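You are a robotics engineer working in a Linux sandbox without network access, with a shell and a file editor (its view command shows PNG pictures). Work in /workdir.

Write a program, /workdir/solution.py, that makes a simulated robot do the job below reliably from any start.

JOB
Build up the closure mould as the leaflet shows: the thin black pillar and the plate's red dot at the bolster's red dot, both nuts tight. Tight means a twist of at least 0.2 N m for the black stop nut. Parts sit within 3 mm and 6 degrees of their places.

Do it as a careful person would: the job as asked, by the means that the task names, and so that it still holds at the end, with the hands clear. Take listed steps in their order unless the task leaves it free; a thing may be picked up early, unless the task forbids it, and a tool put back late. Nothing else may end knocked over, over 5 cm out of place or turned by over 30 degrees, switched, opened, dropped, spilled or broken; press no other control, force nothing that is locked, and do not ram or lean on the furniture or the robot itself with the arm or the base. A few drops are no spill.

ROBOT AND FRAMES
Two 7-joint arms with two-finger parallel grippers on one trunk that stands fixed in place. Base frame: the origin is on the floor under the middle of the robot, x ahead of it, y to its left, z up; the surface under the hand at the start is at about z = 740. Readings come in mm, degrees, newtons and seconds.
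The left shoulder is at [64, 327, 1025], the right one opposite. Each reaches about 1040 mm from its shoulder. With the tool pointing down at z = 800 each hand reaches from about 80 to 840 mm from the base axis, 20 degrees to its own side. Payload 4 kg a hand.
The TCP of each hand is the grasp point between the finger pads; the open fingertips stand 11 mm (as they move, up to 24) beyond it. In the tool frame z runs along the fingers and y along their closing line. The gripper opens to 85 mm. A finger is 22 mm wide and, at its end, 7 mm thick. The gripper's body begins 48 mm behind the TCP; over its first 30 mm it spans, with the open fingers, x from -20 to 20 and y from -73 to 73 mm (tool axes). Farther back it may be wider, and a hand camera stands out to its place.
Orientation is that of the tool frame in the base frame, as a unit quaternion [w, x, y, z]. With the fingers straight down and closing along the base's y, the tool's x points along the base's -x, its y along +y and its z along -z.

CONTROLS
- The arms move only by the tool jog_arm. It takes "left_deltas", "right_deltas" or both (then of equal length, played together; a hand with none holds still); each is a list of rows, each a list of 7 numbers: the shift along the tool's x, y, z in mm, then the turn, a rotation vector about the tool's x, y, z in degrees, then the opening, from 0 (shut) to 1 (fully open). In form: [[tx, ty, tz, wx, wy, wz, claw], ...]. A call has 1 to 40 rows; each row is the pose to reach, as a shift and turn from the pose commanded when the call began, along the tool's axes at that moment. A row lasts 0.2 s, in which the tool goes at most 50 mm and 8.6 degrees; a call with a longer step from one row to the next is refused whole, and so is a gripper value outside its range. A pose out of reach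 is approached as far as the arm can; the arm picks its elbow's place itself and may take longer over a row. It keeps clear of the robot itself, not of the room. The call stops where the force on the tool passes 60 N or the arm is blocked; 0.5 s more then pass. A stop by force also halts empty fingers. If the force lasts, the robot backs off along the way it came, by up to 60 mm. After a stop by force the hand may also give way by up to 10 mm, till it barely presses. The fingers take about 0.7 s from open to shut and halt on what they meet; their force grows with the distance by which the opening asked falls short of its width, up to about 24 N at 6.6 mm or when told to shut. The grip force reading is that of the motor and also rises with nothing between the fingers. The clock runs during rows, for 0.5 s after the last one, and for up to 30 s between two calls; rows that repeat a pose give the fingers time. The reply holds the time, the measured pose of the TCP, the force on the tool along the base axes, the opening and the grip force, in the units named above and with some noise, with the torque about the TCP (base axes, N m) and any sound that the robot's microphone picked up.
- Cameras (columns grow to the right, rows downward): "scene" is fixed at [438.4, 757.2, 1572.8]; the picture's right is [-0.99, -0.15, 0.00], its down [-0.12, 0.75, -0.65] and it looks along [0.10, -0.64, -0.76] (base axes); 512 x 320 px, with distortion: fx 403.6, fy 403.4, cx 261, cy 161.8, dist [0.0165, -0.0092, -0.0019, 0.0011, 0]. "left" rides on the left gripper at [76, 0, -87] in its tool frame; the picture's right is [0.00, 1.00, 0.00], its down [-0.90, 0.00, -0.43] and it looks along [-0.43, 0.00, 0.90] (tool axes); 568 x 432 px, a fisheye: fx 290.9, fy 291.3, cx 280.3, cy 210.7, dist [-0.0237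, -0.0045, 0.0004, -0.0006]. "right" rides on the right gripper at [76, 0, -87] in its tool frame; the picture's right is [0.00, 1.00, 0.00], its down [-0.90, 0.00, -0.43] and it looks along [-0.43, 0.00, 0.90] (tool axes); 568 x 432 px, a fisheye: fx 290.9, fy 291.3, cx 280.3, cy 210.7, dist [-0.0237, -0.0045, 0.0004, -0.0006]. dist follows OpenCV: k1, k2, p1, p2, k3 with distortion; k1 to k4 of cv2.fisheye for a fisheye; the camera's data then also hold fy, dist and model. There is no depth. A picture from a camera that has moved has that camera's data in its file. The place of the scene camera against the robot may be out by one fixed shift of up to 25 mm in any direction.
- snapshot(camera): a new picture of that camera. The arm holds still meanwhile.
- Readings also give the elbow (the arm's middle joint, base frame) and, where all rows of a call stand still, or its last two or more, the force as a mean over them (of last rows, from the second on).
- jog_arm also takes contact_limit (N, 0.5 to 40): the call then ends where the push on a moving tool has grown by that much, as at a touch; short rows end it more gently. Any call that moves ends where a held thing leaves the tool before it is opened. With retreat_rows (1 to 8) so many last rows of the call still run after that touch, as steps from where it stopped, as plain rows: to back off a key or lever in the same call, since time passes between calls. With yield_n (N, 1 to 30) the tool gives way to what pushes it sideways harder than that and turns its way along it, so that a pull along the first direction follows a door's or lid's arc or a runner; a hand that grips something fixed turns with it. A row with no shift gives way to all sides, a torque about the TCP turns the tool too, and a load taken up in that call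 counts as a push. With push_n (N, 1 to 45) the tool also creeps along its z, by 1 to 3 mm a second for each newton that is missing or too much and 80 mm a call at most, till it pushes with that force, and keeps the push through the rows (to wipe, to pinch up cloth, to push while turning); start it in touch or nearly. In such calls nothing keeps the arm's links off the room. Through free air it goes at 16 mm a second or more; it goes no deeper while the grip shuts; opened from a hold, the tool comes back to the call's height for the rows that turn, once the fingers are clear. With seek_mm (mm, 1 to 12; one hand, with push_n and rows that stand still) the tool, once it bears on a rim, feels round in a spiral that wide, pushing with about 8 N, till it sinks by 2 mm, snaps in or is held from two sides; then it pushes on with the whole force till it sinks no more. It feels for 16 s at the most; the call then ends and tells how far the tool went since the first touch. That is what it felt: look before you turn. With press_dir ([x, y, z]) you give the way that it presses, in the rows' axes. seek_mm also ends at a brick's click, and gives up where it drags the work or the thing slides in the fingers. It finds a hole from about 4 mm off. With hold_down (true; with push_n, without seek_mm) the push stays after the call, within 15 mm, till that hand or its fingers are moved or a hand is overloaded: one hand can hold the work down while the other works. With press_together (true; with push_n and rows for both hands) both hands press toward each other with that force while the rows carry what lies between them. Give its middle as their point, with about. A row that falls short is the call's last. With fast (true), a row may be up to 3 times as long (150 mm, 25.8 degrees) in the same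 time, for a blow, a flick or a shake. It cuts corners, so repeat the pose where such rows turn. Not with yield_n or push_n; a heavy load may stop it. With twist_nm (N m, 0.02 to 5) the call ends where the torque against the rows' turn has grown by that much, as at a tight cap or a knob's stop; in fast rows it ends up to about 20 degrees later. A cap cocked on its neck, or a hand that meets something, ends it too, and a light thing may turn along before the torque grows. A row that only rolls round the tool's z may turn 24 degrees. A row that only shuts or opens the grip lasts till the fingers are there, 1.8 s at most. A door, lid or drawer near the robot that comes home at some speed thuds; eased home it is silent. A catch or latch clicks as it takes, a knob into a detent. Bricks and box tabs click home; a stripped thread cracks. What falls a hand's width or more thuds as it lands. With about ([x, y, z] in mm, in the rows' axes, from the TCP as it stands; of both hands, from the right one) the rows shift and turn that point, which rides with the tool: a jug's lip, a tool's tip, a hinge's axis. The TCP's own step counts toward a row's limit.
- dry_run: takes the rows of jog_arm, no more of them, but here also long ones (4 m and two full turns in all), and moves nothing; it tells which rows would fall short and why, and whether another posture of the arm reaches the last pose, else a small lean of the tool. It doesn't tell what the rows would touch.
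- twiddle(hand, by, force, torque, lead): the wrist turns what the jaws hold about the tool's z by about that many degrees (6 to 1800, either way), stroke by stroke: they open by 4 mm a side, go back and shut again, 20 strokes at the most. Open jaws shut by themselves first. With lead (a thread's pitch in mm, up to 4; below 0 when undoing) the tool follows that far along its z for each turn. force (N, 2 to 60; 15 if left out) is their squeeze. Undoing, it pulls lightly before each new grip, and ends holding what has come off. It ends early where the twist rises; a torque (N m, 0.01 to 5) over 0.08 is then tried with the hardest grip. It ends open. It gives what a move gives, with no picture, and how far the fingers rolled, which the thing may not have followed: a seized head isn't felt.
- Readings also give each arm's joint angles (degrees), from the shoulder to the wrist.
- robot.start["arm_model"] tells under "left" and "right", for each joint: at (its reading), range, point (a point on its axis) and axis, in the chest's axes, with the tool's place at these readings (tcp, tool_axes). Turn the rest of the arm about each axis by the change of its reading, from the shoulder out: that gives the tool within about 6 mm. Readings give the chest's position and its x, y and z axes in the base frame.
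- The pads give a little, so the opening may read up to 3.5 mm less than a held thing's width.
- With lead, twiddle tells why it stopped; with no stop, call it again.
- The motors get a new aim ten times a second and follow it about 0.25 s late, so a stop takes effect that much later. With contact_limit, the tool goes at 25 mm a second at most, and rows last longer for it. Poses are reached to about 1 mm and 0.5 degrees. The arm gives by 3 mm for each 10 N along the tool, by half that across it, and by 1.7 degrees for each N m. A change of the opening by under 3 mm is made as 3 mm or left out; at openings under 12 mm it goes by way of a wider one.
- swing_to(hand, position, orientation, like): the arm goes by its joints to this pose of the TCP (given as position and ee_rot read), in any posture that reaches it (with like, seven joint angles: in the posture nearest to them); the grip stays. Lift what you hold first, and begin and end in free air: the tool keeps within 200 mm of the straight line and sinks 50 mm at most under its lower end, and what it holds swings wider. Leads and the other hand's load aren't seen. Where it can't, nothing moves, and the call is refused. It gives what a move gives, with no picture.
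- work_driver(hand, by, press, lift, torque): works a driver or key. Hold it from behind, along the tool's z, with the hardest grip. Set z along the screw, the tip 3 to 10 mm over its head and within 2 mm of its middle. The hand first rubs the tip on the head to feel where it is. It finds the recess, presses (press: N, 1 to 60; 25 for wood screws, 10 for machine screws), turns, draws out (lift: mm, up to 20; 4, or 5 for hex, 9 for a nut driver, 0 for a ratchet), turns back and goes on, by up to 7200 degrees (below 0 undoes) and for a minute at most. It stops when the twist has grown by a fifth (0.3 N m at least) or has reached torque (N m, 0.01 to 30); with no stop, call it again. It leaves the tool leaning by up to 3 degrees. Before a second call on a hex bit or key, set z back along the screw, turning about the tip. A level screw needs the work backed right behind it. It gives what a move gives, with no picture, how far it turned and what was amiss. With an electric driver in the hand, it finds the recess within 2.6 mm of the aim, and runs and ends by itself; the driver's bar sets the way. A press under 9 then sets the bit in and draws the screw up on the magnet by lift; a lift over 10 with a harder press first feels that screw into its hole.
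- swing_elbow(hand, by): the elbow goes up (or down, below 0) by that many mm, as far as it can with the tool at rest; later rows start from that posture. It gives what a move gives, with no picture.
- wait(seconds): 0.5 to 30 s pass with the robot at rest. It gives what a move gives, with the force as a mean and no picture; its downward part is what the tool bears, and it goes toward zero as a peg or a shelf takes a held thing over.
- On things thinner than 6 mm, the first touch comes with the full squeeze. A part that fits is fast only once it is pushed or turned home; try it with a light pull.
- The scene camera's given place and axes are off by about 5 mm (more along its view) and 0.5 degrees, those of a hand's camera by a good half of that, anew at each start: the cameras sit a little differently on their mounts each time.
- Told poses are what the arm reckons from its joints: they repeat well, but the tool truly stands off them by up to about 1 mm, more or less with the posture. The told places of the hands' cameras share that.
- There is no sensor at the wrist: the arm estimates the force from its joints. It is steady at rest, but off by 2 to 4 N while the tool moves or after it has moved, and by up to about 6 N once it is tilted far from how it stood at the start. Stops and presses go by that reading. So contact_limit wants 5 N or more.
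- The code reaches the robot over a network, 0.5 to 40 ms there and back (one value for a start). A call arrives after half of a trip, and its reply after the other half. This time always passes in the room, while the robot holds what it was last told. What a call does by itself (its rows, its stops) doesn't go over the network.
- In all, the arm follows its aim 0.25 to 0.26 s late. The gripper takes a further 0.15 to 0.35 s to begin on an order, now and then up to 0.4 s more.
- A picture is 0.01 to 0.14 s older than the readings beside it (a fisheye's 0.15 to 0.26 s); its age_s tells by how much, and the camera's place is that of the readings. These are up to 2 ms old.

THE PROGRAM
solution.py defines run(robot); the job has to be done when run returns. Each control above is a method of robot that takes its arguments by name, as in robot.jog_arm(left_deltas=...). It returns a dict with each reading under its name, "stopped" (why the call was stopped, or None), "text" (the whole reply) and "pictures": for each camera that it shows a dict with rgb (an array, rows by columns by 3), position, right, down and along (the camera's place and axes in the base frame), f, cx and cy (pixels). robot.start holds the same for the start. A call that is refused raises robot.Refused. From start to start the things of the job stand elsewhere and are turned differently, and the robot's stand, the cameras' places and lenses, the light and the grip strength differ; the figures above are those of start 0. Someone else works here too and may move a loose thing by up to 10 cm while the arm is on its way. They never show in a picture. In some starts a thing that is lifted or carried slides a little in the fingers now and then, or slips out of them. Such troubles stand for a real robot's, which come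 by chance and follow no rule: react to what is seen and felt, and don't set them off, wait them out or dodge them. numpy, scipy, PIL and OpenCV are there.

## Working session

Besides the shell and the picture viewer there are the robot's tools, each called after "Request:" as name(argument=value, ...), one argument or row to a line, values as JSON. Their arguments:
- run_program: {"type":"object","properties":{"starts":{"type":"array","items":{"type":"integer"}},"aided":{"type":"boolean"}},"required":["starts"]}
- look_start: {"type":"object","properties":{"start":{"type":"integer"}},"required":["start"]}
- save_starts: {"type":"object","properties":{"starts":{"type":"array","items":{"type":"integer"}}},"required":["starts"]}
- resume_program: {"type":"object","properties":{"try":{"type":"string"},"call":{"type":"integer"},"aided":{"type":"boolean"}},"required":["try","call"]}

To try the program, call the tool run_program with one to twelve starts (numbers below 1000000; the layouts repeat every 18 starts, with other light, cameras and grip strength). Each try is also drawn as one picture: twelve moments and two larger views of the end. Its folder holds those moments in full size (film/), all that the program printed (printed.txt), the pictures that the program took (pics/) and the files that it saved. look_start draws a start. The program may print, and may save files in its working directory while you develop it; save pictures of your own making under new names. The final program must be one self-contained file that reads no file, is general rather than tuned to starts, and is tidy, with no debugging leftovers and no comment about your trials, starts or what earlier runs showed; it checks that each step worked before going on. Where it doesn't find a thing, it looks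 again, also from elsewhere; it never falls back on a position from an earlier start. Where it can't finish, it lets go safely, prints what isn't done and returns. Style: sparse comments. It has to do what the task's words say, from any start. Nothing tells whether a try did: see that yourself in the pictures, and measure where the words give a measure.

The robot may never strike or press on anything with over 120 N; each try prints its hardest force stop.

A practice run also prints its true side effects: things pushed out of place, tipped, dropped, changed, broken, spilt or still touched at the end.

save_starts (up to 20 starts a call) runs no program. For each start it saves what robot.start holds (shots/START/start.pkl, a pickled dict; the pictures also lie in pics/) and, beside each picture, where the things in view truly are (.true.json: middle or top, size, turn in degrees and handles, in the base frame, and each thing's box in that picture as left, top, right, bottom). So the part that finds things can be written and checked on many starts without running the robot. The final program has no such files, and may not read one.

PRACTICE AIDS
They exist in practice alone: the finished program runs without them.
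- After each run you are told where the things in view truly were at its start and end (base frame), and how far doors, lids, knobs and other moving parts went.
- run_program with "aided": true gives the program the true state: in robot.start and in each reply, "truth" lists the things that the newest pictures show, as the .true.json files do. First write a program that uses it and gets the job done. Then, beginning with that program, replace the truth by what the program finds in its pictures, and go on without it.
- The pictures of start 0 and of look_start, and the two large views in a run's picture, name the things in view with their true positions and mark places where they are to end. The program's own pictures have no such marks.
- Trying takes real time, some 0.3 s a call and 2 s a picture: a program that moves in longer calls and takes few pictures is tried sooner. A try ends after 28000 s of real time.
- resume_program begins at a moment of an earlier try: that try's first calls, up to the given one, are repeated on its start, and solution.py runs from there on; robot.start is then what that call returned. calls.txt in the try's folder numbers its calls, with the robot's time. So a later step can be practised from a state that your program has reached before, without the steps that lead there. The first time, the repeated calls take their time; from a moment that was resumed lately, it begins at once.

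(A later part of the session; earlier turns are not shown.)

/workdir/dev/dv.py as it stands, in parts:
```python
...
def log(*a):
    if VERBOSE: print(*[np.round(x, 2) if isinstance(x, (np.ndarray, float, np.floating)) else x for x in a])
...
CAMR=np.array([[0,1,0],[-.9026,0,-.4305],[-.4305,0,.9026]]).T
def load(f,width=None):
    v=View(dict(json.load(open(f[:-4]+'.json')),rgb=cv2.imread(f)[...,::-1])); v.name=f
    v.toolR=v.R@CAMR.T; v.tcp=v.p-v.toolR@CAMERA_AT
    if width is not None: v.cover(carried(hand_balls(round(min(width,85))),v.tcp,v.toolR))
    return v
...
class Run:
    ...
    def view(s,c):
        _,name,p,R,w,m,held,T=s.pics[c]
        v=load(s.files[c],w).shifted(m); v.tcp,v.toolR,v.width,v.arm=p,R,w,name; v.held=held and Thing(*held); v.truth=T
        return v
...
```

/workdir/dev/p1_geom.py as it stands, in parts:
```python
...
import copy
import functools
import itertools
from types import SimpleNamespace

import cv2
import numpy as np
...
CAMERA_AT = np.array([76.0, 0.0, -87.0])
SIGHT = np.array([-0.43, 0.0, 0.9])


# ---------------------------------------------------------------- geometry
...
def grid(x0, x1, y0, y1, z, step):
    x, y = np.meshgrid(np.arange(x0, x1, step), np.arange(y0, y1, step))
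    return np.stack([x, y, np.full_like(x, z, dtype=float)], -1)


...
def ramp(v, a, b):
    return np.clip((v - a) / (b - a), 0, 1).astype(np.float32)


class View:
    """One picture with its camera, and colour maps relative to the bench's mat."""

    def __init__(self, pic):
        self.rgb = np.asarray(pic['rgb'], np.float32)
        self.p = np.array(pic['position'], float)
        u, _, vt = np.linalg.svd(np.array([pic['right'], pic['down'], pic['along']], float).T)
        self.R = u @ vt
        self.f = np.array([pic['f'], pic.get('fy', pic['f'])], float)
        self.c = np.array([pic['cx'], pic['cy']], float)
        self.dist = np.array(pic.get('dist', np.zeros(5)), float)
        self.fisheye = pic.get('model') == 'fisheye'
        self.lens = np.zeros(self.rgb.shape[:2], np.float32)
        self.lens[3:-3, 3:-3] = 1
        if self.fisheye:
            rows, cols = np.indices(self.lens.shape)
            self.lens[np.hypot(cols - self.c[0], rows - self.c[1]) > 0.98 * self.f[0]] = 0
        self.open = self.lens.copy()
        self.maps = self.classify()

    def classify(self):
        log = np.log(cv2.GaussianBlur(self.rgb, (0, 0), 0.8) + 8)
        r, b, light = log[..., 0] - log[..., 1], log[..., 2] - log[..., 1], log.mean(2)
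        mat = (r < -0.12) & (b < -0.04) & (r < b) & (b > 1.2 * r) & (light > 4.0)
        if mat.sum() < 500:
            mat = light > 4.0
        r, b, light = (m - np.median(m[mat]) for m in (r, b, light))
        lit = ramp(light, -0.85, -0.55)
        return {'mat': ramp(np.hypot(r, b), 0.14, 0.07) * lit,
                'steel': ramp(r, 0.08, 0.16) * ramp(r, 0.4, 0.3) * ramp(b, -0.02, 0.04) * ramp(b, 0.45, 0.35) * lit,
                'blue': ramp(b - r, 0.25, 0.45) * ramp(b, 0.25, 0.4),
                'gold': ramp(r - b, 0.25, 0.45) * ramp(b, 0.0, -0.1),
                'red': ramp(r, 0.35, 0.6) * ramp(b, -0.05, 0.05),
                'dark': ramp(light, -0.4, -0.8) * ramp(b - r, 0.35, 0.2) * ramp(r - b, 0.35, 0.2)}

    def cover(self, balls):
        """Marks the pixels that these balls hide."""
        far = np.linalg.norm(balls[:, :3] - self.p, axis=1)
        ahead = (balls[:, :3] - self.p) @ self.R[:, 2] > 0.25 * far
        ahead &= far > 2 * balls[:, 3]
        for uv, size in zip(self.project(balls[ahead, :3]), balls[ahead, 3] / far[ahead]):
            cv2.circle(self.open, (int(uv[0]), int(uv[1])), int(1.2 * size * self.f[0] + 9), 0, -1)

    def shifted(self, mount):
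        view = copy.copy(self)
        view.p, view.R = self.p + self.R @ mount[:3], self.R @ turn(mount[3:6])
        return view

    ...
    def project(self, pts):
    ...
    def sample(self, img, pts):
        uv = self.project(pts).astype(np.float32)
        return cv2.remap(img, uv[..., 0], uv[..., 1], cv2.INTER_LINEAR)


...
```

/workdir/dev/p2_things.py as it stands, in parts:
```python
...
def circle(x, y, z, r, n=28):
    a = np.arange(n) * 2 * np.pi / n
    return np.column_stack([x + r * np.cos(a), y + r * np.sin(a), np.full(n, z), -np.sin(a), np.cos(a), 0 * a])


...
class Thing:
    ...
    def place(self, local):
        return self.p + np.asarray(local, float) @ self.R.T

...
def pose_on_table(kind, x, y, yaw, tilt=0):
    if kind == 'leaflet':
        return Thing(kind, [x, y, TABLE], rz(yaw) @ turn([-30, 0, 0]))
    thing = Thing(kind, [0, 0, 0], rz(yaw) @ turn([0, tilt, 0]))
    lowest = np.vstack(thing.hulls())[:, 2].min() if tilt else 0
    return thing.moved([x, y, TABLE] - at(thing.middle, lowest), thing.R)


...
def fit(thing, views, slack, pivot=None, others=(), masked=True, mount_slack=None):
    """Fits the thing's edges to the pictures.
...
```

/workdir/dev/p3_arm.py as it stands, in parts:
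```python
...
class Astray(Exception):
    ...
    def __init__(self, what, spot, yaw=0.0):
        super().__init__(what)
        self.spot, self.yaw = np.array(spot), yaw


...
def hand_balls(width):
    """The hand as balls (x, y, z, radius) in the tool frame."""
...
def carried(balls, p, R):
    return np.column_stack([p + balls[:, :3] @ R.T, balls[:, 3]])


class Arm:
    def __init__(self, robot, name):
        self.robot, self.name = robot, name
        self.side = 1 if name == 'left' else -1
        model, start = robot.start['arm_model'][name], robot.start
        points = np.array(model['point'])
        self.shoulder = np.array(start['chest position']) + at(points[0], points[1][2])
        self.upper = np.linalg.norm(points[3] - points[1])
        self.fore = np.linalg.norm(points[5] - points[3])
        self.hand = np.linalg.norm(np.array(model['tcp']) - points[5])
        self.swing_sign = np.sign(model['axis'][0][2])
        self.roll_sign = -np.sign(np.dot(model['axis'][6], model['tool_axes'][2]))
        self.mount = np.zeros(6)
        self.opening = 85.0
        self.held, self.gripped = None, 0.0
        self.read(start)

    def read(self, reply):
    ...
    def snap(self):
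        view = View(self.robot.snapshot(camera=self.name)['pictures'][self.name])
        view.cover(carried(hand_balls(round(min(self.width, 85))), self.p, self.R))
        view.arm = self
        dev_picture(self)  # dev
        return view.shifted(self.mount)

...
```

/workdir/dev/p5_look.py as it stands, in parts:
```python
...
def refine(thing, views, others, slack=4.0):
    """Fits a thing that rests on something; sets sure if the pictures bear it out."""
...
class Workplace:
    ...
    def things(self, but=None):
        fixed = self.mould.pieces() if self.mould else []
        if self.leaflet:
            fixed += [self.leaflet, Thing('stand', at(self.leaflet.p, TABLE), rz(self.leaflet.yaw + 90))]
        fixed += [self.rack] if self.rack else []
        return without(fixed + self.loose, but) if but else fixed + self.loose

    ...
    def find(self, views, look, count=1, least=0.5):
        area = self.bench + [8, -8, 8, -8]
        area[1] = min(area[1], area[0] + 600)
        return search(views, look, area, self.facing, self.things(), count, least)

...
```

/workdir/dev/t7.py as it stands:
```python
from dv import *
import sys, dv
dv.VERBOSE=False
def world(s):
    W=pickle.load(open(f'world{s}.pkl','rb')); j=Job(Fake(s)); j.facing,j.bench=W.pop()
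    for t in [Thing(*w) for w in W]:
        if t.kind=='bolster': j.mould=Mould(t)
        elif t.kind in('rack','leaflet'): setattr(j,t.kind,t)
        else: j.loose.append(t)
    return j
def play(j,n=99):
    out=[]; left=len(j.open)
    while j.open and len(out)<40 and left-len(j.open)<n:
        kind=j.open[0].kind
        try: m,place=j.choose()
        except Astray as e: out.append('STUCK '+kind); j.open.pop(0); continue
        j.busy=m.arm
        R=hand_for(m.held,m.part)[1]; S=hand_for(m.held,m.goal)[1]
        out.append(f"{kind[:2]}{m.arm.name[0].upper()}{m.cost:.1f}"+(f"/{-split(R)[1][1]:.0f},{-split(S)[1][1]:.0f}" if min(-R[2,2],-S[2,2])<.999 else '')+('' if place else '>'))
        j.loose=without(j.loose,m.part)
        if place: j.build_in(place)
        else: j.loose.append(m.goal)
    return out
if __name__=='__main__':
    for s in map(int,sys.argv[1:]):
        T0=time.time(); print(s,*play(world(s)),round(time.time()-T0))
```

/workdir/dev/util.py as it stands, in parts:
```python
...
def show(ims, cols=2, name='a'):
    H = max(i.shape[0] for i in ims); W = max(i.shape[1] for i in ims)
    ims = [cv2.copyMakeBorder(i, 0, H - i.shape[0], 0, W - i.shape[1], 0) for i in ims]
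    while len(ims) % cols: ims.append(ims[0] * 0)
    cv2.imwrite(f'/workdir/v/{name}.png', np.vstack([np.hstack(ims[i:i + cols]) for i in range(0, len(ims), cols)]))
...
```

```bash
cd /workdir/runs; grep -n -E 'DROPPED|passed|60 N|overload|blocked' 013_start21/log.txt | cut -c1-330; awk '/^\[10(0[0-9]|1[0-9]|2[0-9]|3[0-9]) /' 013_start21/log.txt | grep -v route | cut -c1-280 | head -70
```

```text
59:[44 128s] DROPPED core [ 658.19 -518.6   822.39]
179:[110 266s] DROPPED core [ 550.48 -543.89  852.03]
227:[140 329s] DROPPED core [688.78 -90.65 917.1 ]
252:[157 364s] DROPPED core [687.65 -90.62 845.42]
431:[281 600s] DROPPED spring [ 214.77 -793.89  882.77]
1474:[985 4339s]     mv r 20  to [ 408.7 -564.7  903.5] err [  0.1  -1.7 -28.1] [   0.3    0.2 -112.4] F [-1.2  3.3  7.9] w 28.0 q [ 107  -37  126  107   36   55 -140] stopped in row 3 (right hand): the force on the tool passed its limit at 63 N (the readings are from after the stop); the commanded pose is now the measured one
1475:[985 4339s]   off the route stopped in row 3 (right hand): the force on the tool passed its limit at 63 N (the readings are from after the stop); the commanded pose is now the measured one
1478:[987 4342s] DROPPED nut [ 408.42 -565.29  889.05]
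1563:[1047 4557s] DROPPED nut [ 409.18 -564.9   895.18]
1590:[1065 4595s] DROPPED nut [ 409.18 -565.16  895.54]
1617:[1083 4631s] DROPPED nut [ 409.36 -565.08  896.04]
[1000 4370s]     mv r 8 {'contact_limit': 9} to [ 408.6 -565.8  871.1] err [ 0.1  0.3 -0.2] [0.3 0.1 0.1] F [-0.1  4.1  3.1] w 47.2 q [ 98 -58  96 108  60  76 -51] 
[1001 4371s]     mv r 2  to [ 408.7 -565.7  871. ] err [-0.3 -0.5  0.2] [-0.1 -0.2 -0. ] F [-0.1  1.3  2.9] w 28.0 q [ 98 -58  96 108  60  75 -51] 
[1002 4376s]     mv r 14 {'push_n': 5, 'twist_nm': 0.5} to [ 408.6 -565.8  871.1] err [ 0.5 -0.5 -5.4] [-0.2 -0.1  0.2] F [1.9 2.4 3.6] w 27.6 q [ 106  -40  122  108   42   56 -145] 
[1002 4376s]   stroke [ 0.52 -0.46 -5.37] [1.9 2.4 3.6] None
[1003 4378s]     mv r 8  to [ 409.1 -566.3  873.2] err [-0.2  0.  -6.7] [ 0.3  0.1 -0.1] F [ 3.6  1.9 -5.4] w 27.6 q [ 106  -40  122  108   42   56 -145] 
[1003 4378s]   pull 0.8 [ 3.6  1.9 -5.4]
[1004 4379s]     mv r 2  to [ 408.9 -566.3  862. ] err [0.  0.  4.5] [-0.1  0.1 -0. ] F [0.8 3.5 1.1] w 27.6 q [ 106  -40  122  108   42   56 -145] 
[1005 4382s]     mv r 2  to [ 408.9 -566.3  866.5] err [-0.7  0.2  0.8] [0. 0. 0.] F [0.2 4.4 0.9] w 41.6 q [ 105  -40  122  108   42   56 -145] 
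[1006 4385s]     mv r 16  to [ 409.1 -566.1  867.3] err [-0.3  0.4  1. ] [ 0.2 -0.1  0.1] F [-1.   3.8  0.9] w 41.6 q [ 98 -57  97 108  60  74 -50] 
[1007 4386s]     mv r 2  to [ 409.1 -566.1  867.3] err [-0.3  0.4  1.1] [ 0.2 -0.   0.1] F [-1.   3.8  0.9] w 41.6 q [ 98 -57  97 108  60  74 -51] 
[1008 4387s]     mv r 2  to [ 409.1 -566.1  867.3] err [-0.3  0.5  1. ] [ 0.2 -0.   0.1] F [-1.   3.7  1. ] w 41.6 q [ 98 -57  97 108  60  74 -51] 
[1009 4445s]   text twiddle stops so far: 1, the hardest at 63 N | fingers rolled: 324.0 | strokes: 6 | stopped: it turns too hard, or the strokes slip, at about 0.32 N m
[1009 4445s]   twiddled [ 408.9 -566.4  865.6] 42.0 it turns too hard, or the strokes slip, at about 0.32 N m [ 98.7 -54.7 100.5 108.8  58.5  70.5 -33.7]
[1010 4447s]     mv r 6  to [ 408.9 -566.4  920.6] err [-0.7  0.2  0.7] [-0. -0.  0.] F [-0.6  4.9  1. ] w 42.0 q [ 97 -50  95 104  52  76 -30] 
[1010 4447s] ASTRAY the nut did not come tight
[1011 4451s]     mv r 14  to [ 403.4 -623.6  983. ] err [0.  0.1 0.1] [ 0.2 -0.1  0.1] F [-0.6  2.9  0.9] w 85.2 q [ 96 -38 109  92  36  77 -76] 
[1013 4454s]     mv r 15  to [ 469.3 -557.7  983. ] err [-0.4  0.1 -0.1] [ 0.1 -0.1 -0.2] F [-0.4  3.7  1.9] w 85.2 q [107 -50  94  88  50  88 -18] 
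[1015 4458s]     mv r 16  to [ 409.8 -427.   954.5] err [-0.7 -0.5 -0.2] [ 0.  0. -0.] F [1.6 4.  1.1] w 85.2 q [ 152  -27  125  120   60   78 -146] 
[1017 4464s]     mv r 22  to [ 273.1 -565.6  954.5] err [ 0.1 -0.2 -0.1] [-0.1 -0.1  0. ] F [-2.4  3.9  1. ] w 85.2 q [ 54 -85  61 119  47  79  34] 
[1018 4464s]   review
[1018 4464s]   seat nut [80.   0.  86.7] 0.8:0.65 1.0:0.62 True true err 
[1018 4464s] MOVE nut right [ 408.98 -565.78  844.33] tilt 0.26 to [ 410.02 -564.3   826.73] 0.0 cost 0.08 final True swing None pick -30.26 [-0.25  0.07  0.  ] put -30.16 [-0. -0.  0.]
[1019 4470s]     mv r 15  to [ 409.2 -565.6  936.2] err [0.2 0.1 0.5] [ 0.1 -0.   0.1] F [-0.1  3.1  1.6] w 58.0 q [ 97 -46  98 102  48  76 -41] 
[1020 4470s]   seen nut [-0.26 -0.04 -0.08] 0.73 true err 
[1021 4471s]     mv r 5  to [ 408.7 -565.8  906.2] err [ 0.4  0.  -0.1] [-0.1  0.1  0.1] F [-0.1  3.   0.9] w 48.0 q [ 98 -49 100 105  51  73 -43] 
[1022 4474s]     mv r 9 {'contact_limit': 9} to [ 408.7 -565.8  871.1] err [-0.4 -0.1 -0.3] [-0.1  0.1  0.1] F [0.6 3.8 1.5] w 48.0 q [100 -52 104 108  55  68 -46] 
[1023 4475s]     mv r 2  to [ 408.6 -565.8  871. ] err [-0.4 -0.2 -0.1] [-0.1  0.1  0.1] F [0.3 3.  1.5] w 28.0 q [100 -52 104 108  55  68 -46] 
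[1024 4478s]     mv r 14 {'push_n': 5, 'twist_nm': 0.5} to [ 408.5 -565.9  871. ] err [ 0.3 -0.5 -5.5] [-0.1 -0.1 -0.1] F [1.8 2.3 3.6] w 27.6 q [ 110  -36  131  108   34   52 -138] 
[1024 4478s]   stroke [ 0.33 -0.51 -5.5 ] [1.8 2.3 3.6] None
[1025 4481s]     mv r 8  to [ 408.8 -566.4  873. ] err [ 0.  -0.1 -7. ] [ 0.3  0.2 -0. ] F [ 2.9  1.8 -4.9] w 27.6 q [ 110  -36  131  108   34   52 -138] 
[1025 4481s]   pull 0.5 [ 2.9  1.8 -4.9]
[1026 4482s]     mv r 2  to [ 408.8 -566.5  861.5] err [-0.1  0.1  4.5] [-0.1 -0.1 -0. ] F [ 0.6  3.4 -1.3] w 27.6 q [ 110  -36  131  108   34   52 -138] 
[1027 4484s]     mv r 2  to [ 408.7 -566.4  866. ] err [-0.3  0.1  1.3] [0. 0. 0.] F [-0.8  3.3  0.8] w 41.6 q [ 110  -36  131  108   34   52 -138] 
[1028 4488s]     mv r 16  to [ 408.4 -566.6  867.3] err [-0.4 -0.1  0.5] [-0.2 -0.1 -0.1] F [-0.1  3.4  1.5] w 41.6 q [ 99 -52 104 108  56  68 -47] 
[1029 4520s]   text twiddle stops so far: 1, the hardest at 63 N | fingers rolled: 236.0 | strokes: 4 | stopped: it turns too hard, or the strokes slip, at about 0.23 N m
[1029 4520s]   twiddled [ 409.  -566.3  866.4] 42.0 it turns too hard, or the strokes slip, at about 0.23 N m [ 104.7  -41.7  119.5  108.    43.7   57.3 -109.1]
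[1030 4522s]     mv r 6  to [ 409.  -566.3  921.4] err [ 0.2  0.  -0.2] [ 0.  0. -0.] F [-0.4  3.3  0.8] w 42.0 q [ 102  -38  114  104   38   65 -105] 
[1030 4522s] ASTRAY the nut did not come tight
[1031 4524s]     mv r 7  to [ 403.4 -623.6  983. ] err [ 0.3 -0.1  0.1] [-0.1  0.2  0.1] F [-1.2  3.5  1.3] w 85.2 q [ 95 -40 106  91  39  79 -78] 
[1033 4528s]     mv r 15  to [ 469.3 -557.7  983. ] err [-0.4  0.7  0. ] [0.  0.1 0.1] F [0.1 2.4 0.9] w 85.2 q [107 -52  92  88  52  90 -19] 
[1035 4532s]     mv r 16  to [ 409.8 -427.   954.5] err [-0.5 -0.5 -0.1] [ 0.1 -0.3  0.3] F [2.8 5.  1.2] w 85.2 q [ 151  -28  123  121   61   79 -146] 
[1037 4538s]     mv r 22  to [ 273.1 -565.6  954.5] err [-0.5 -0.2  0.2] [-0.  -0.1 -0.1] F [-2.9  3.7  1.4] w 85.2 q [ 56 -88  58 119  49  82  31] 
[1038 4538s]   review
[1038 4538s]   seat nut [80.   0.  86.7] 0.5:0.62 0.6:0.62 True true err 
[1038 4538s] MOVE nut right [ 408.97 -565.62  844.14] tilt 0.28 to [ 410.02 -564.3   826.73] 0.0 cost 0.07 final True swing None pick -30.44 [0.04 0.27 0.  ] put -30.16 [0. 0. 0.]
[1039 4543s]     mv r 15  to [ 409.2 -565.8  936.1] err [-0.3 -0.2  0.3] [-0.1  0.   0.2] F [0.1 2.7 0.7] w 58.4 q [ 97 -50  94 102  51  80 -44] 
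```

```bash
cd /workdir/dev; cat > t42.py <<'E'
from t7 import *
import dv
R=Run('013_start18'); j=world(18); print(j.facing,j.bench)
mounts={}
for c in R.pics:
    if R.pics[c][5].any(): mounts[R.pics[c][1]]=R.pics[c][5]
views=[R.view(c).shifted(mounts[R.pics[c][1]]) for c in R.pics if c<24]
j.loose=[]; j.rack=None
for t in j.find(views,'plate',4,0.3):
    r=refine(t,views,j.things()); print(t.p,t.yaw,t.score,r.p,r.yaw,r.share)
j.mould.built=[]
show([cv2.resize(v.rgb[...,::-1].astype(np.uint8),None,fx=.6,fy=.6) for v in views],4)
E
python t42.py
```

```text
0.0 [  456.  1224. -1280.   712.]
[1048.  376.  740.] 160.0 0.5032947063446045 [1045.43  376.03  739.99] 159.51307683317194 0.021052631578947368
[784. 380. 740.] 12.0 0.5005670785903931 [781.71 380.82 740.05] 11.478433356727045 0.05169753086419753
[640. 352. 740.] 12.0 0.4998006820678711 [636.13 350.61 739.88] 13.002919451182022 0.07003891050583658
[776. 408. 740.] 12.0 0.4992666244506836 [774.14 408.7  740.01] 12.398046276034776 0.05638474295190713
```

View /workdir/v/a.png

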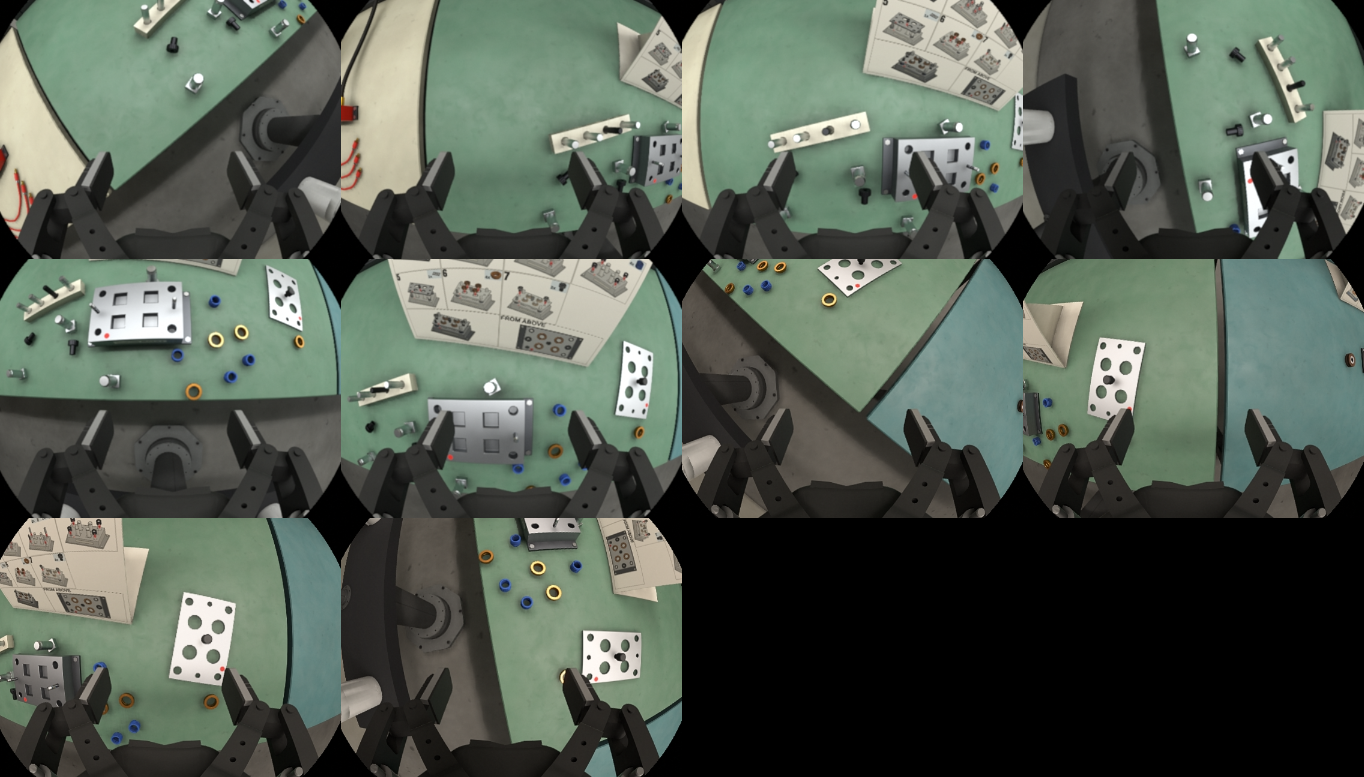

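```bash
cd /workdir/dev; cat > t43.py <<'E'
from t7 import *
R=Run('013_start18')
views=[R.view(c) for c in R.pics if c<24]
ims=[]
for v in views[4:]:
    log_=np.log(cv2.GaussianBlur(v.rgb,(0,0),.8)+8); r,b,l=log_[...,0]-log_[...,1],log_[...,2]-log_[...,1],log_.mean(2)
    mat=(r<-.12)&(b<-.04)&(r<b)&(b>1.2*r)&(l>4)
    pts=np.array([[[743,-450,740],[743,-700,740],[743+40,-339+10,750],[743-80,-339,750]]],float)
    print(v.arm,mat.sum(),np.round([np.median(m[mat]) for m in (r,b,l)],2),[np.round(v.sample(m.astype(np.float32),pts)[0],2) for m in (r,b,l)])
    im=np.dstack([v.maps['steel'],v.maps['mat'],np.maximum(v.maps['steel'],v.maps['red'])])*255; im[mat]+=(60,0,0)
    ims.append(cv2.resize(np.clip(im,0,255).astype(np.uint8),None,fx=.7,fy=.7))
show(ims,3)
E
python t43.py
```

```text
left 93140 [-0.22 -0.16  4.94] [array([-0.21,  0.  , -0.15, -0.  ], dtype=float32), array([-0.16,  0.  , -0.1 , -0.  ], dtype=float32), array([5.03, 0.  , 4.47, 5.57], dtype=float32)]
left 98957 [-0.22 -0.17  4.91] [array([-0.22,  0.  , -0.14, -0.02], dtype=float32), array([-0.16,  0.  , -0.1 ,  0.  ], dtype=float32), array([5.  , 0.  , 4.51, 5.46], dtype=float32)]
right 12428 [-0.2  -0.04  4.93] [array([-0.16, -0.22,  0.  ,  0.03], dtype=float32), array([-0.19, -0.04,  0.  , -0.03], dtype=float32), array([4.95, 4.92, 0.  , 5.49], dtype=float32)]
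right 14925 [-0.23 -0.04  4.84] [array([-0.14, -0.23, -0.14,  0.05], dtype=float32), array([-0.18, -0.04, -0.18, -0.05], dtype=float32), array([4.95, 4.88, 4.73, 4.5 ], dtype=float32)]
right 5759 [-0.24 -0.04  4.83] [array([-0.14, -0.24, -0.07,  0.04], dtype=float32), array([-0.17, -0.04, -0.12, -0.03], dtype=float32), array([4.95, 4.85, 4.64, 5.39], dtype=float32)]
right 1223 [-0.19 -0.05  4.8 ] [array([-0.16, -0.23, -0.02,  0.02], dtype=float32), array([-0.19, -0.04, -0.09, -0.02], dtype=float32), array([4.93, 4.9 , 4.66, 5.55], dtype=float32)]
```

Request:
save_starts(
  starts=[18,19,20,21,22,23,24,25,26,27,28,29,30,31,32,33,34,35,36,37],
)

```text
shots/18: start.pkl, pics/000_scene.true.json, pics/000_right.true.json, pics/000_left.true.json
shots/19: start.pkl, pics/000_scene.true.json, pics/000_right.true.json, pics/000_left.true.json
shots/20: start.pkl, pics/000_scene.true.json, pics/000_right.true.json, pics/000_left.true.json
shots/21: start.pkl, pics/000_scene.true.json, pics/000_right.true.json, pics/000_left.true.json
shots/22: start.pkl, pics/000_scene.true.json, pics/000_right.true.json, pics/000_left.true.json
shots/23: start.pkl, pics/000_scene.true.json, pics/000_right.true.json, pics/000_left.true.json
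shots/24: start.pkl, pics/000_scene.true.json, pics/000_right.true.json, pics/000_left.true.json
shots/25: start.pkl, pics/000_scene.true.json, pics/000_right.true.json, pics/000_left.true.json
shots/26: start.pkl, pics/000_scene.true.json, pics/000_right.true.json, pics/000_left.true.json
shots/27: start.pkl, pics/000_scene.true.json, pics/000_right.true.json, pics/000_left.true.json
shots/28: start.pkl, pics/000_scene.true.json, pics/000_right.true.json, pics/000_left.true.json
shots/29: start.pkl, pics/000_scene.true.json, pics/000_right.true.json, pics/000_left.true.json
shots/30: start.pkl, pics/000_scene.true.json, pics/000_right.true.json, pics/000_left.true.json
shots/31: start.pkl, pics/000_scene.true.json, pics/000_right.true.json, pics/000_left.true.json
shots/32: start.pkl, pics/000_scene.true.json, pics/000_right.true.json, pics/000_left.true.json
shots/33: start.pkl, pics/000_scene.true.json, pics/000_right.true.json, pics/000_left.true.json
shots/34: start.pkl, pics/000_scene.true.json, pics/000_right.true.json, pics/000_left.true.json
shots/35: start.pkl, pics/000_scene.true.json, pics/000_right.true.json, pics/000_left.true.json
shots/36: start.pkl, pics/000_scene.true.json, pics/000_right.true.json, pics/000_left.true.json
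shots/37: start.pkl, pics/000_scene.true.json, pics/000_right.true.json, pics/000_left.true.json
```

Request:
save_starts(
  starts=[38,39,40,41,42,43,44,45,46,47,48,49,50,51,52,53,54,55,56,57],
)

```text
shots/38: start.pkl, pics/000_scene.true.json, pics/000_right.true.json, pics/000_left.true.json
shots/39: start.pkl, pics/000_scene.true.json, pics/000_right.true.json, pics/000_left.true.json
shots/40: start.pkl, pics/000_scene.true.json, pics/000_right.true.json, pics/000_left.true.json
shots/41: start.pkl, pics/000_scene.true.json, pics/000_right.true.json, pics/000_left.true.json
shots/42: start.pkl, pics/000_scene.true.json, pics/000_right.true.json, pics/000_left.true.json
shots/43: start.pkl, pics/000_scene.true.json, pics/000_right.true.json, pics/000_left.true.json
shots/44: start.pkl, pics/000_scene.true.json, pics/000_right.true.json, pics/000_left.true.json
shots/45: start.pkl, pics/000_scene.true.json, pics/000_right.true.json, pics/000_left.true.json
shots/46: start.pkl, pics/000_scene.true.json, pics/000_right.true.json, pics/000_left.true.json
shots/47: start.pkl, pics/000_scene.true.json, pics/000_right.true.json, pics/000_left.true.json
shots/48: start.pkl, pics/000_scene.true.json, pics/000_right.true.json, pics/000_left.true.json
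shots/49: start.pkl, pics/000_scene.true.json, pics/000_right.true.json, pics/000_left.true.json
shots/50: start.pkl, pics/000_scene.true.json, pics/000_right.true.json, pics/000_left.true.json
shots/51: start.pkl, pics/000_scene.true.json, pics/000_right.true.json, pics/000_left.true.json
shots/52: start.pkl, pics/000_scene.true.json, pics/000_right.true.json, pics/000_left.true.json
shots/53: start.pkl, pics/000_scene.true.json, pics/000_right.true.json, pics/000_left.true.json
shots/54: start.pkl, pics/000_scene.true.json, pics/000_right.true.json, pics/000_left.true.json
shots/55: start.pkl, pics/000_scene.true.json, pics/000_right.true.json, pics/000_left.true.json
shots/56: start.pkl, pics/000_scene.true.json, pics/000_right.true.json, pics/000_left.true.json
shots/57: start.pkl, pics/000_scene.true.json, pics/000_right.true.json, pics/000_left.true.json
```

```bash
cd /workdir/dev; cat > t44.py <<'E'
from util import *
ims=[]
for s in range(18,42):
    for c in ('left','right'):
        im=cv2.resize(cv2.imread(f'/workdir/shots/{s}/pics/000_{c}.png'),None,fx=.33,fy=.33,interpolation=cv2.INTER_AREA)
        cv2.putText(im,f'{s}{c[0]}',(2,12),0,.45,(0,255,255),1); ims.append(im)
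show(ims,8)
E
python t44.py
```

```text
(no output)
```

View /workdir/v/a.png

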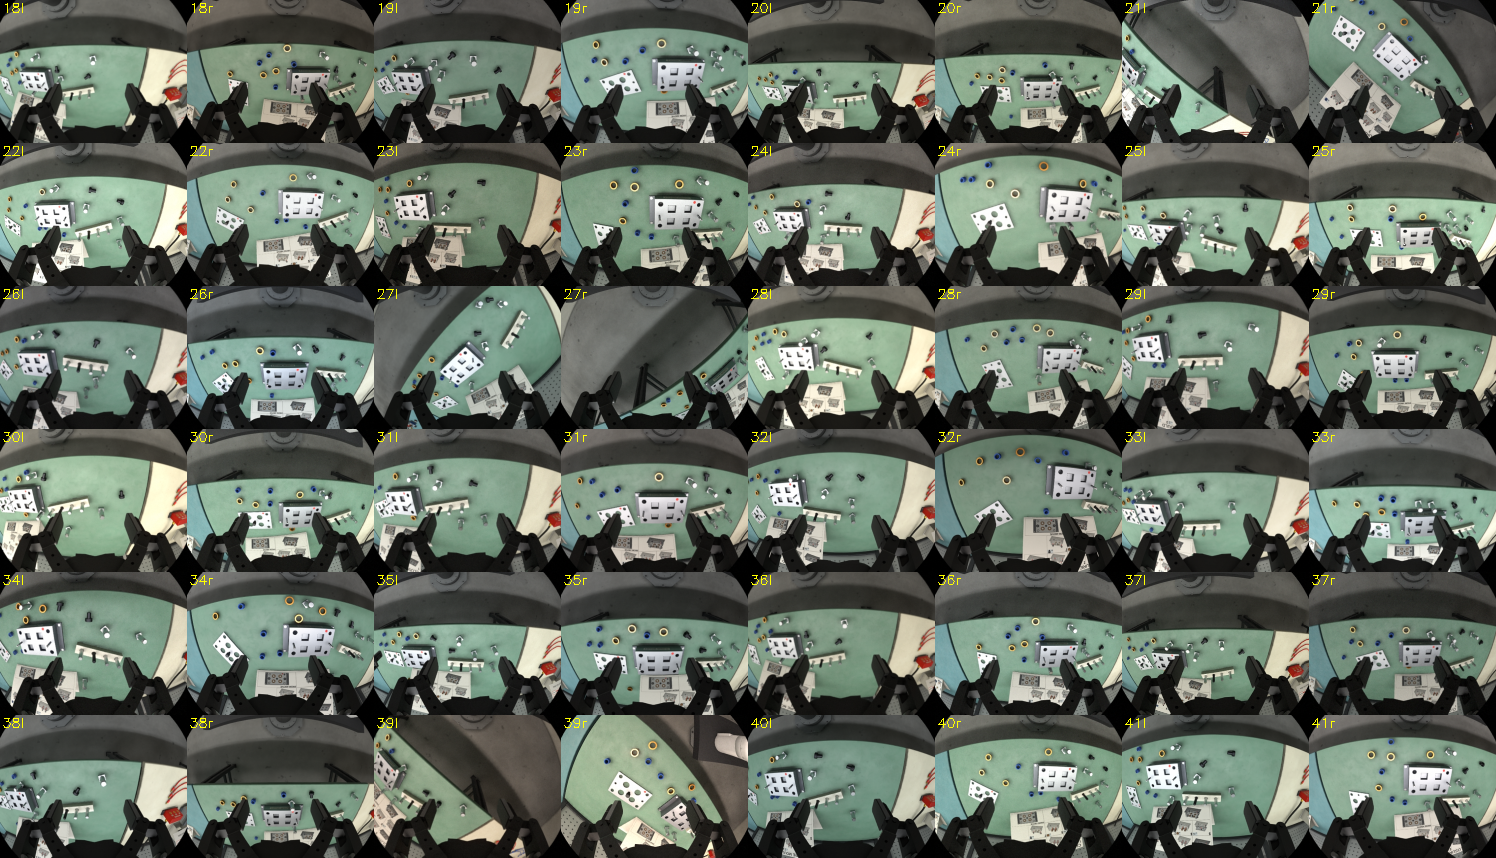

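```bash
cd /workdir/dev; cat > t45.py <<'E'
from dv import *
rows=[];sc=[]
for s in range(58):
    T={}
    for c in ('scene','left','right'):
        for t in json.load(open(f'/workdir/shots/{s}/pics/000_{c}.true.json'))['things']: T[tuple(t['centre'])]=t
    P=np.array([k for k in T]); ctr=P.mean(0)
    st=pickle.load(open(f'/workdir/shots/{s}/start.pkl','rb'))
    for c in ('scene','left','right'):
        v=View(st['pictures'][c])
        L=np.log(cv2.GaussianBlur(v.rgb,(0,0),.8)+8); r,b,l=L[...,0]-L[...,1],L[...,2]-L[...,1],L.mean(2)
        pts=grid(ctr[0]-250,ctr[0]+250,ctr[1]-250,ctr[1]+250,740,5)
        rr,bb,ll,ok=[v.sample(m.astype(np.float32),pts) for m in (r,b,l,v.lens)]
        g=(ok>.9)&(rr+bb<-.2)&(ll>4)
        if g.sum()<50: print('few',s,c); continue
        mat=np.array([np.median(m[g]) for m in (rr,bb,ll)])
        G=(r+b<-.2)&(l>4); allg=np.array([np.median(m[G]) for m in (r,b,l)])
        if c=='scene': sc.append([s,*mat,*allg]); continue
        px=v.rgb[395:428,200:360].reshape(-1,3).mean(0); gr=np.log(px)
        rows.append([s,*mat,gr[0]-gr[1],gr[2]-gr[1],px.mean(),*allg])
A=np.array(rows); S=np.array(sc)
print('mat r',A[:,1].min(),A[:,1].max(),'b',A[:,2].min(),A[:,2].max(),'l',A[:,3].min(),A[:,3].max(),'grip level',A[:,6].min(),A[:,6].max())
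print('r+b',np.percentile(A[:,1]+A[:,2],[0,50,100]),'r-b',np.percentile(A[:,1]-A[:,2],[0,50,100]))
for k in (0,1):
    c=np.polyfit(A[:,4+k],A[:,1+k],1); print(c,np.abs(np.polyval(c,A[:,4+k])-A[:,1+k]).max(),np.std(np.polyval(c,A[:,4+k])-A[:,1+k]), 'plain',np.percentile(A[:,1+k]-A[:,4+k],[0,50,100]))
print('all-green err',np.abs(A[:,7:9]-A[:,1:3]).max(0),'scene',np.abs(S[:,4:6]-S[:,1:3]).max(0))
print(S[np.abs(S[:,4:6]-S[:,1:3]).max(1)>.03])
E
python t45.py
```

```text
mat r -0.32881686091423035 -0.10074912011623383 b -0.20672601461410522 -0.03856693208217621 l 4.802856922149658 5.224539756774902 grip level 12.24368667602539 100.6361083984375
r+b [-0.39 -0.32 -0.26] r-b [-0.27 -0.06  0.11]
[ 0.57 -0.2 ] 0.06269181823523964 0.013129943333391826 plain [-0.29 -0.21 -0.11]
[ 0.6  -0.07] 0.04256140267942954 0.010397913695887087 plain [-0.1  -0.04  0.02]
all-green err [0.02 0.01] scene [0.02 0.01]
[]
```

```bash
cd /workdir/dev; cp -r . ../bak2 2>/dev/null; python - <<'E'
s=open('p1_geom.py').read()
old=s[s.index("    def classify(self):"):s.index("        lit = ramp(light")]
new='''    def classify(self):
        log = np.log(cv2.GaussianBlur(self.rgb, (0, 0), 0.8) + 8)
        r, b, light = log[..., 0] - log[..., 1], log[..., 2] - log[..., 1], log.mean(2)
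        green = (r < -0.06) & (b < 0.1) & (r + b < -0.2) & (light > 4.0)
        if self.mat is not None:
            green &= np.hypot(r - self.mat[0], b - self.mat[1]) < 0.08
        elif green.any():
            # Other greenish tops are bluer than the mat.
            green &= r - b > np.percentile((r - b)[green], 85) - 0.1
        if green.sum() > 500:
            self.mat = [np.median(m[green]) for m in (r, b, light)]
        r, b, light = (m - level for m, level in zip((r, b, light), self.mat or USUAL_MAT))
'''
s=s.replace(old,new).replace("def __init__(self, pic):\n","def __init__(self, pic, mat=None):\n").replace("        self.maps = self.classify()","        self.mat = mat\n        self.maps = self.classify()")
s=s.replace("SIGHT = np.array([-0.43, 0.0, 0.9])\n","SIGHT = np.array([-0.43, 0.0, 0.9])\nUSUAL_MAT = (-0.19, -0.13, 5.0)\n")
open('p1_geom.py','w').write(s)
s=open('p3_arm.py').read()
s=s.replace("""        self.mount = np.zeros(6)
""","""        self.mount, self.mat = np.zeros(6), View(start['pictures'][name]).mat
""").replace("View(self.robot.snapshot(camera=self.name)['pictures'][self.name])","View(self.robot.snapshot(camera=self.name)['pictures'][self.name], self.mat)")
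open('p3_arm.py','w').write(s)
s=open('dv.py').read()
s=s.replace("def load(f,width=None):\n    v=View(dict(json.load(open(f[:-4]+'.json')),rgb=cv2.imread(f)[...,::-1]))","""import functools
@functools.lru_cache(None)
def mat_of(f): return View(dict(json.load(open(f[:-4]+'.json')),rgb=cv2.imread(f)[...,::-1])).mat if os.path.exists(f) else None
def load(f,width=None):
    v=View(dict(json.load(open(f[:-4]+'.json')),rgb=cv2.imread(f)[...,::-1]),mat_of(os.path.dirname(f)+'/000_'+('left' if 'left' in os.path.basename(f) else 'right')+'.png'))""")
open('dv.py','w').write(s)
E
ls ../runs/013_start18/pics | head -5
cat > t46.py <<'E'
from dv import *
rows=[]; V=[]
for s in range(58):
    st=pickle.load(open(f'/workdir/shots/{s}/start.pkl','rb'))
    for c in ('left','right'):
        v=View(st['pictures'][c]); T=json.load(open(f'/workdir/shots/{s}/pics/000_{c}.true.json'))['things']
        v.cover(carried(hand_balls(85),np.array(st[c+'_position']),Rotation.from_quat(np.roll(st[c+'_ee_rot'],-1)).as_matrix()))
        def m(name,col,r,dz):
            x=[v.sample(v.maps[col],(circle(*t['centre'][:2],t['centre'][2]+dz,r)[None,:,:3])).mean() for t in T if t['name']==name and v.sample(v.open,np.array(t['centre'],float)[None,None])[0,0]>.5]
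            return np.median(x) if x else np.nan
        rows.append([s,c=='right',*v.mat,m('mould core','steel',3,36),m('die spring','blue',10,10),m('stripper ring','gold',14.5,8)]); V.append(v)
A=np.array(rows)
o=np.argsort(A[:,2]-A[:,3]); print(A[o][list(range(12))+list(range(-16,0))])
print(np.nanpercentile(A[:,5:],[0,5,25,50],axis=0))
ims=[]
for k in list(o[:2])+list(o[-4:]):
    v=V[k]; ims+=[cv2.resize(v.rgb[...,::-1].astype(np.uint8),None,fx=.65,fy=.65),cv2.resize((np.dstack([np.maximum(v.maps['steel'],v.maps['blue']),np.maximum(v.maps['mat']*.5,v.maps['gold']),np.maximum(np.maximum(v.maps['steel'],v.maps['gold']),v.maps['red'])])*255).astype(np.uint8),None,fx=.65,fy=.65)]
show(ims,4)
E
python t46.py; python t42.py 2>&1 | head -3; python t46.py >/dev/null
```

```text
000_left.json
000_left.png
000_right.json
000_right.png
000_scene.json
[[ 9.    1.   -0.32 -0.06  5.13  0.31  0.38  0.49]
 [56.    1.   -0.28 -0.04  5.04  1.    0.81  0.75]
 [57.    1.   -0.25 -0.05  4.93  0.94  0.69  0.86]
 [47.    1.   -0.27 -0.1   4.93  0.74  0.94  0.91]
 [49.    1.   -0.27 -0.09  5.03  0.8   0.85  0.97]
 [26.    1.   -0.24 -0.08  5.08  1.    0.82  0.9 ]
 [ 7.    0.   -0.26 -0.09  5.14  1.    0.42  0.78]
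 [ 5.    0.   -0.25 -0.09  4.99  0.83  0.41  0.6 ]
 [49.    0.   -0.25 -0.09  4.97  0.73  0.6   0.88]
 [44.    1.   -0.24 -0.08  5.01  1.    0.91  0.99]
 [ 5.    1.   -0.23 -0.09  5.07  0.68  0.54  0.6 ]
 [44.    0.   -0.23 -0.09  5.04  0.99  0.92  0.95]
 [ 2.    0.   -0.16 -0.15  4.96  1.    0.4   0.48]
 [24.    1.   -0.17 -0.16  5.08  0.75  0.75  0.55]
 [30.    0.   -0.17 -0.17  5.16  1.    0.54  0.66]
 [14.    1.   -0.16 -0.16  5.13  0.96  1.    0.15]
 [20.    1.   -0.18 -0.18  5.03  0.99  0.76  0.64]
 [ 3.    0.   -0.15 -0.16  5.08  1.    0.79  0.81]
 [28.    0.   -0.17 -0.17  5.15  1.    0.88  0.9 ]
 [10.    0.   -0.15 -0.16  5.13  0.75  0.5   0.53]
 [23.    0.   -0.16 -0.18  4.86  0.98  0.6   0.81]
 [55.    0.   -0.16 -0.19  5.21  1.    0.59  0.75]
 [18.    1.   -0.15 -0.18  4.9   0.67  0.71  0.79]
 [14.    0.   -0.12 -0.17  5.01  0.97  0.53  0.66]
 [39.    0.   -0.13 -0.18  5.01  1.    0.87  0.57]
 [46.    0.   -0.14 -0.2   4.99  0.89  0.89  0.96]
 [39.    1.   -0.12 -0.19  5.13  1.    1.    0.68]
 [46.    1.   -0.1  -0.21  4.92  0.99  0.83  0.73]]
[[0.1  0.2  0.05]
 [0.5  0.43 0.28]
 [0.83 0.59 0.57]
 [0.99 0.76 0.73]]
0.0 [  456.  1224. -1280.   712.]
[ 744. -340.  740.] -12.000000000000032 0.8955586552619934 [ 743.35 -339.84  739.43] -10.055293977966572 0.8254799301919721
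[ 724. -444.  740.] -96.0 0.6423596739768982 [ 721.35 -446.61  739.97] -97.41606250172835 0.06026058631921824
```

View /workdir/v/a.png

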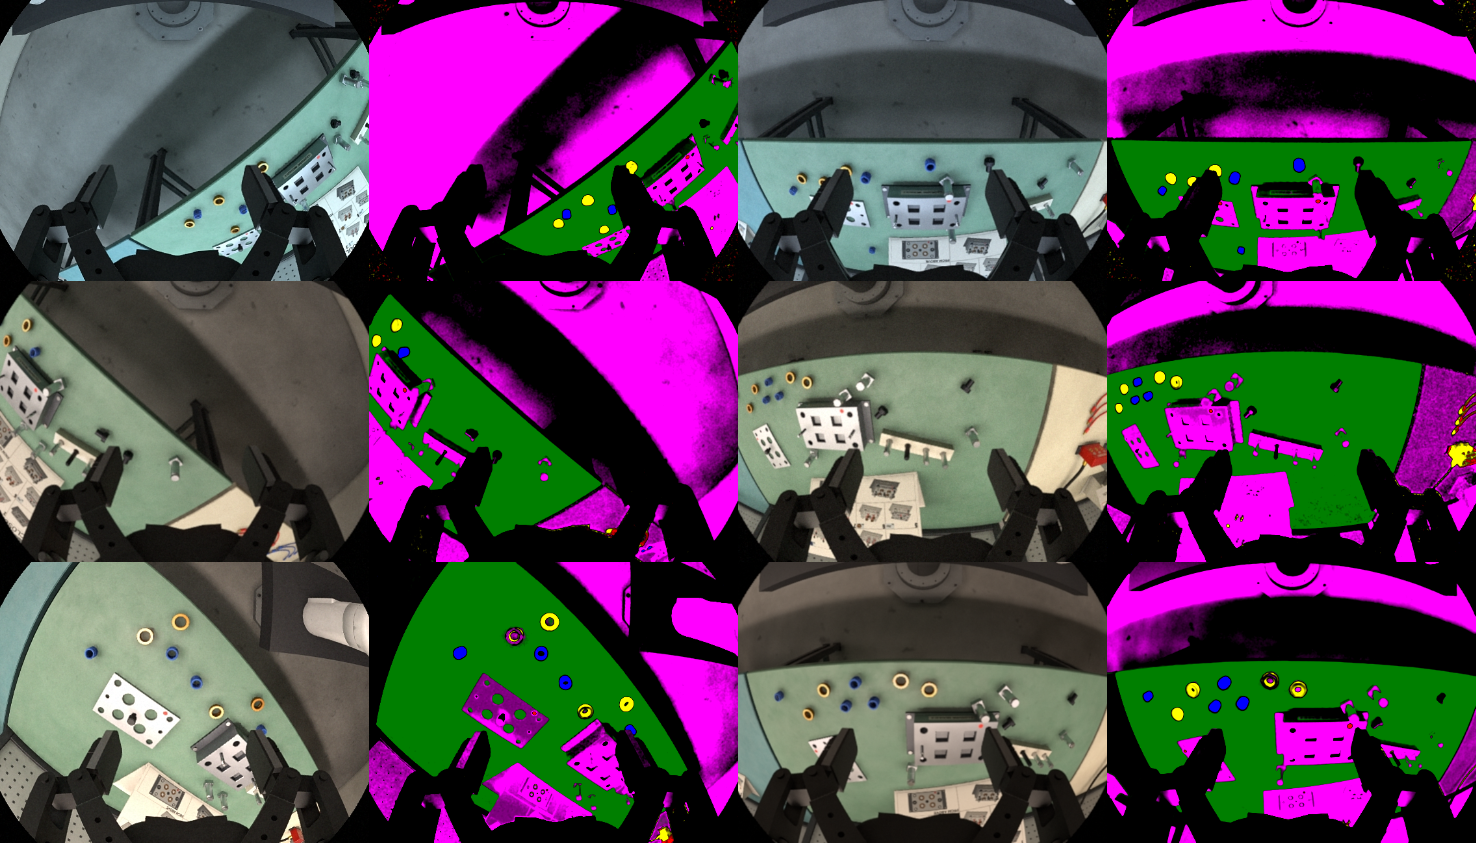

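```bash
cd /workdir/dev; cat > t47.py <<'E'
from dv import *
out=[]
for s in range(58):
    st=pickle.load(open(f'/workdir/shots/{s}/start.pkl','rb'))
    for c in ('left','right'):
        v=View(st['pictures'][c]); T=json.load(open(f'/workdir/shots/{s}/pics/000_{c}.true.json'))['things']
        v.cover(carried(hand_balls(85),np.array(st[c+'_position']),Rotation.from_quat(np.roll(st[c+'_ee_rot'],-1)).as_matrix()))
        for t in T:
            if t['name']=='stripper ring' and v.sample(v.open,np.array(t['centre'],float)[None,None])[0,0]>.5:
                r=fit(pose_on_table('ring',*t['centre'][:2],0),[v],[4,4,0,0,0,0])[0]
                pts=r.place(circle(0,0,16,14.5)[None,:,:3])
                out.append((v.sample(v.maps['gold'],pts).mean(),s,c,v,r,np.median(v.sample(v.rgb,pts)[0],0)))
out.sort(key=lambda o:o[0]); print(len(out),np.percentile([o[0] for o in out],[0,2,5,10,25,50]))
ims=[]
for g,s,c,v,r,px in out[:24]:
    print(round(g,2),s,c,px,np.round(v.mat,2),round(r.share,2))
    u=v.project(r.middle).astype(int); im=cv2.copyMakeBorder(v.rgb[...,::-1].astype(np.uint8),25,25,25,25,0)[u[1]:u[1]+50,u[0]:u[0]+50]
    ims.append(cv2.resize(im,None,fx=3,fy=3))
show(ims,8)
E
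python t47.py
```

```text
377 [0.   0.   0.03 0.14 0.62 0.95]
0.0 6 right [255.   255.   245.31] [-0.2  -0.14  5.17] 0.97
0.0 14 right [253.65 250.46 214.94] [-0.16 -0.16  5.13] 0.75
0.0 24 right [254.96 253.11 230.1 ] [-0.17 -0.16  5.08] 0.82
0.0 39 right [255.   254.97 221.08] [-0.12 -0.19  5.13] 0.91
0.0 50 right [255.   255.   233.53] [-0.2  -0.17  5.08] 0.88
0.0 52 right [255.   254.98 227.31] [-0.18 -0.14  5.24] 0.76
0.0 25 right [255.   255.   228.08] [-0.17 -0.16  5.22] 0.74
0.0 55 right [254.89 254.09 222.02] [-0.16 -0.16  5.12] 0.87
0.0 10 right [220.93 217.93 184.71] [-0.18 -0.16  4.96] 0.84
0.01 28 right [221.24 218.43 189.55] [-0.19 -0.16  4.97] 0.96
0.01 11 right [255.   253.83 220.36] [-0.19 -0.11  5.18] 0.84
0.01 46 right [250.88 225.55 177.21] [-0.1  -0.21  4.92] 0.79
0.01 10 right [222.85 217.85 183.66] [-0.18 -0.16  4.96] 0.9
0.01 1 left [185.92 189.43 185.53] [-0.21 -0.14  5.01] 0.25
0.02 25 right [254.53 253.11 211.53] [-0.17 -0.16  5.22] 0.87
0.02 55 left [254.73 252.92 201.86] [-0.16 -0.19  5.21] 0.54
0.02 28 right [222.87 217.06 181.15] [-0.19 -0.16  4.97] 0.87
0.03 6 left [253.47 246.65 207.74] [-0.18 -0.15  5.08] 0.87
0.03 22 left [255.   254.99 224.39] [-0.19 -0.15  5.2 ] 0.78
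0.04 4 right [214.23 207.68 176.87] [-0.2  -0.12  5.  ] 0.87
0.04 22 right [236.57 232.07 195.77] [-0.19 -0.14  5.08] 0.97
0.05 10 right [219.05 212.25 174.44] [-0.18 -0.16  4.96] 0.75
0.05 32 right [226.09 218.05 180.91] [-0.18 -0.15  4.82] 0.84
0.05 20 right [238.78 230.27 187.74] [-0.18 -0.18  5.03] 0.87
```

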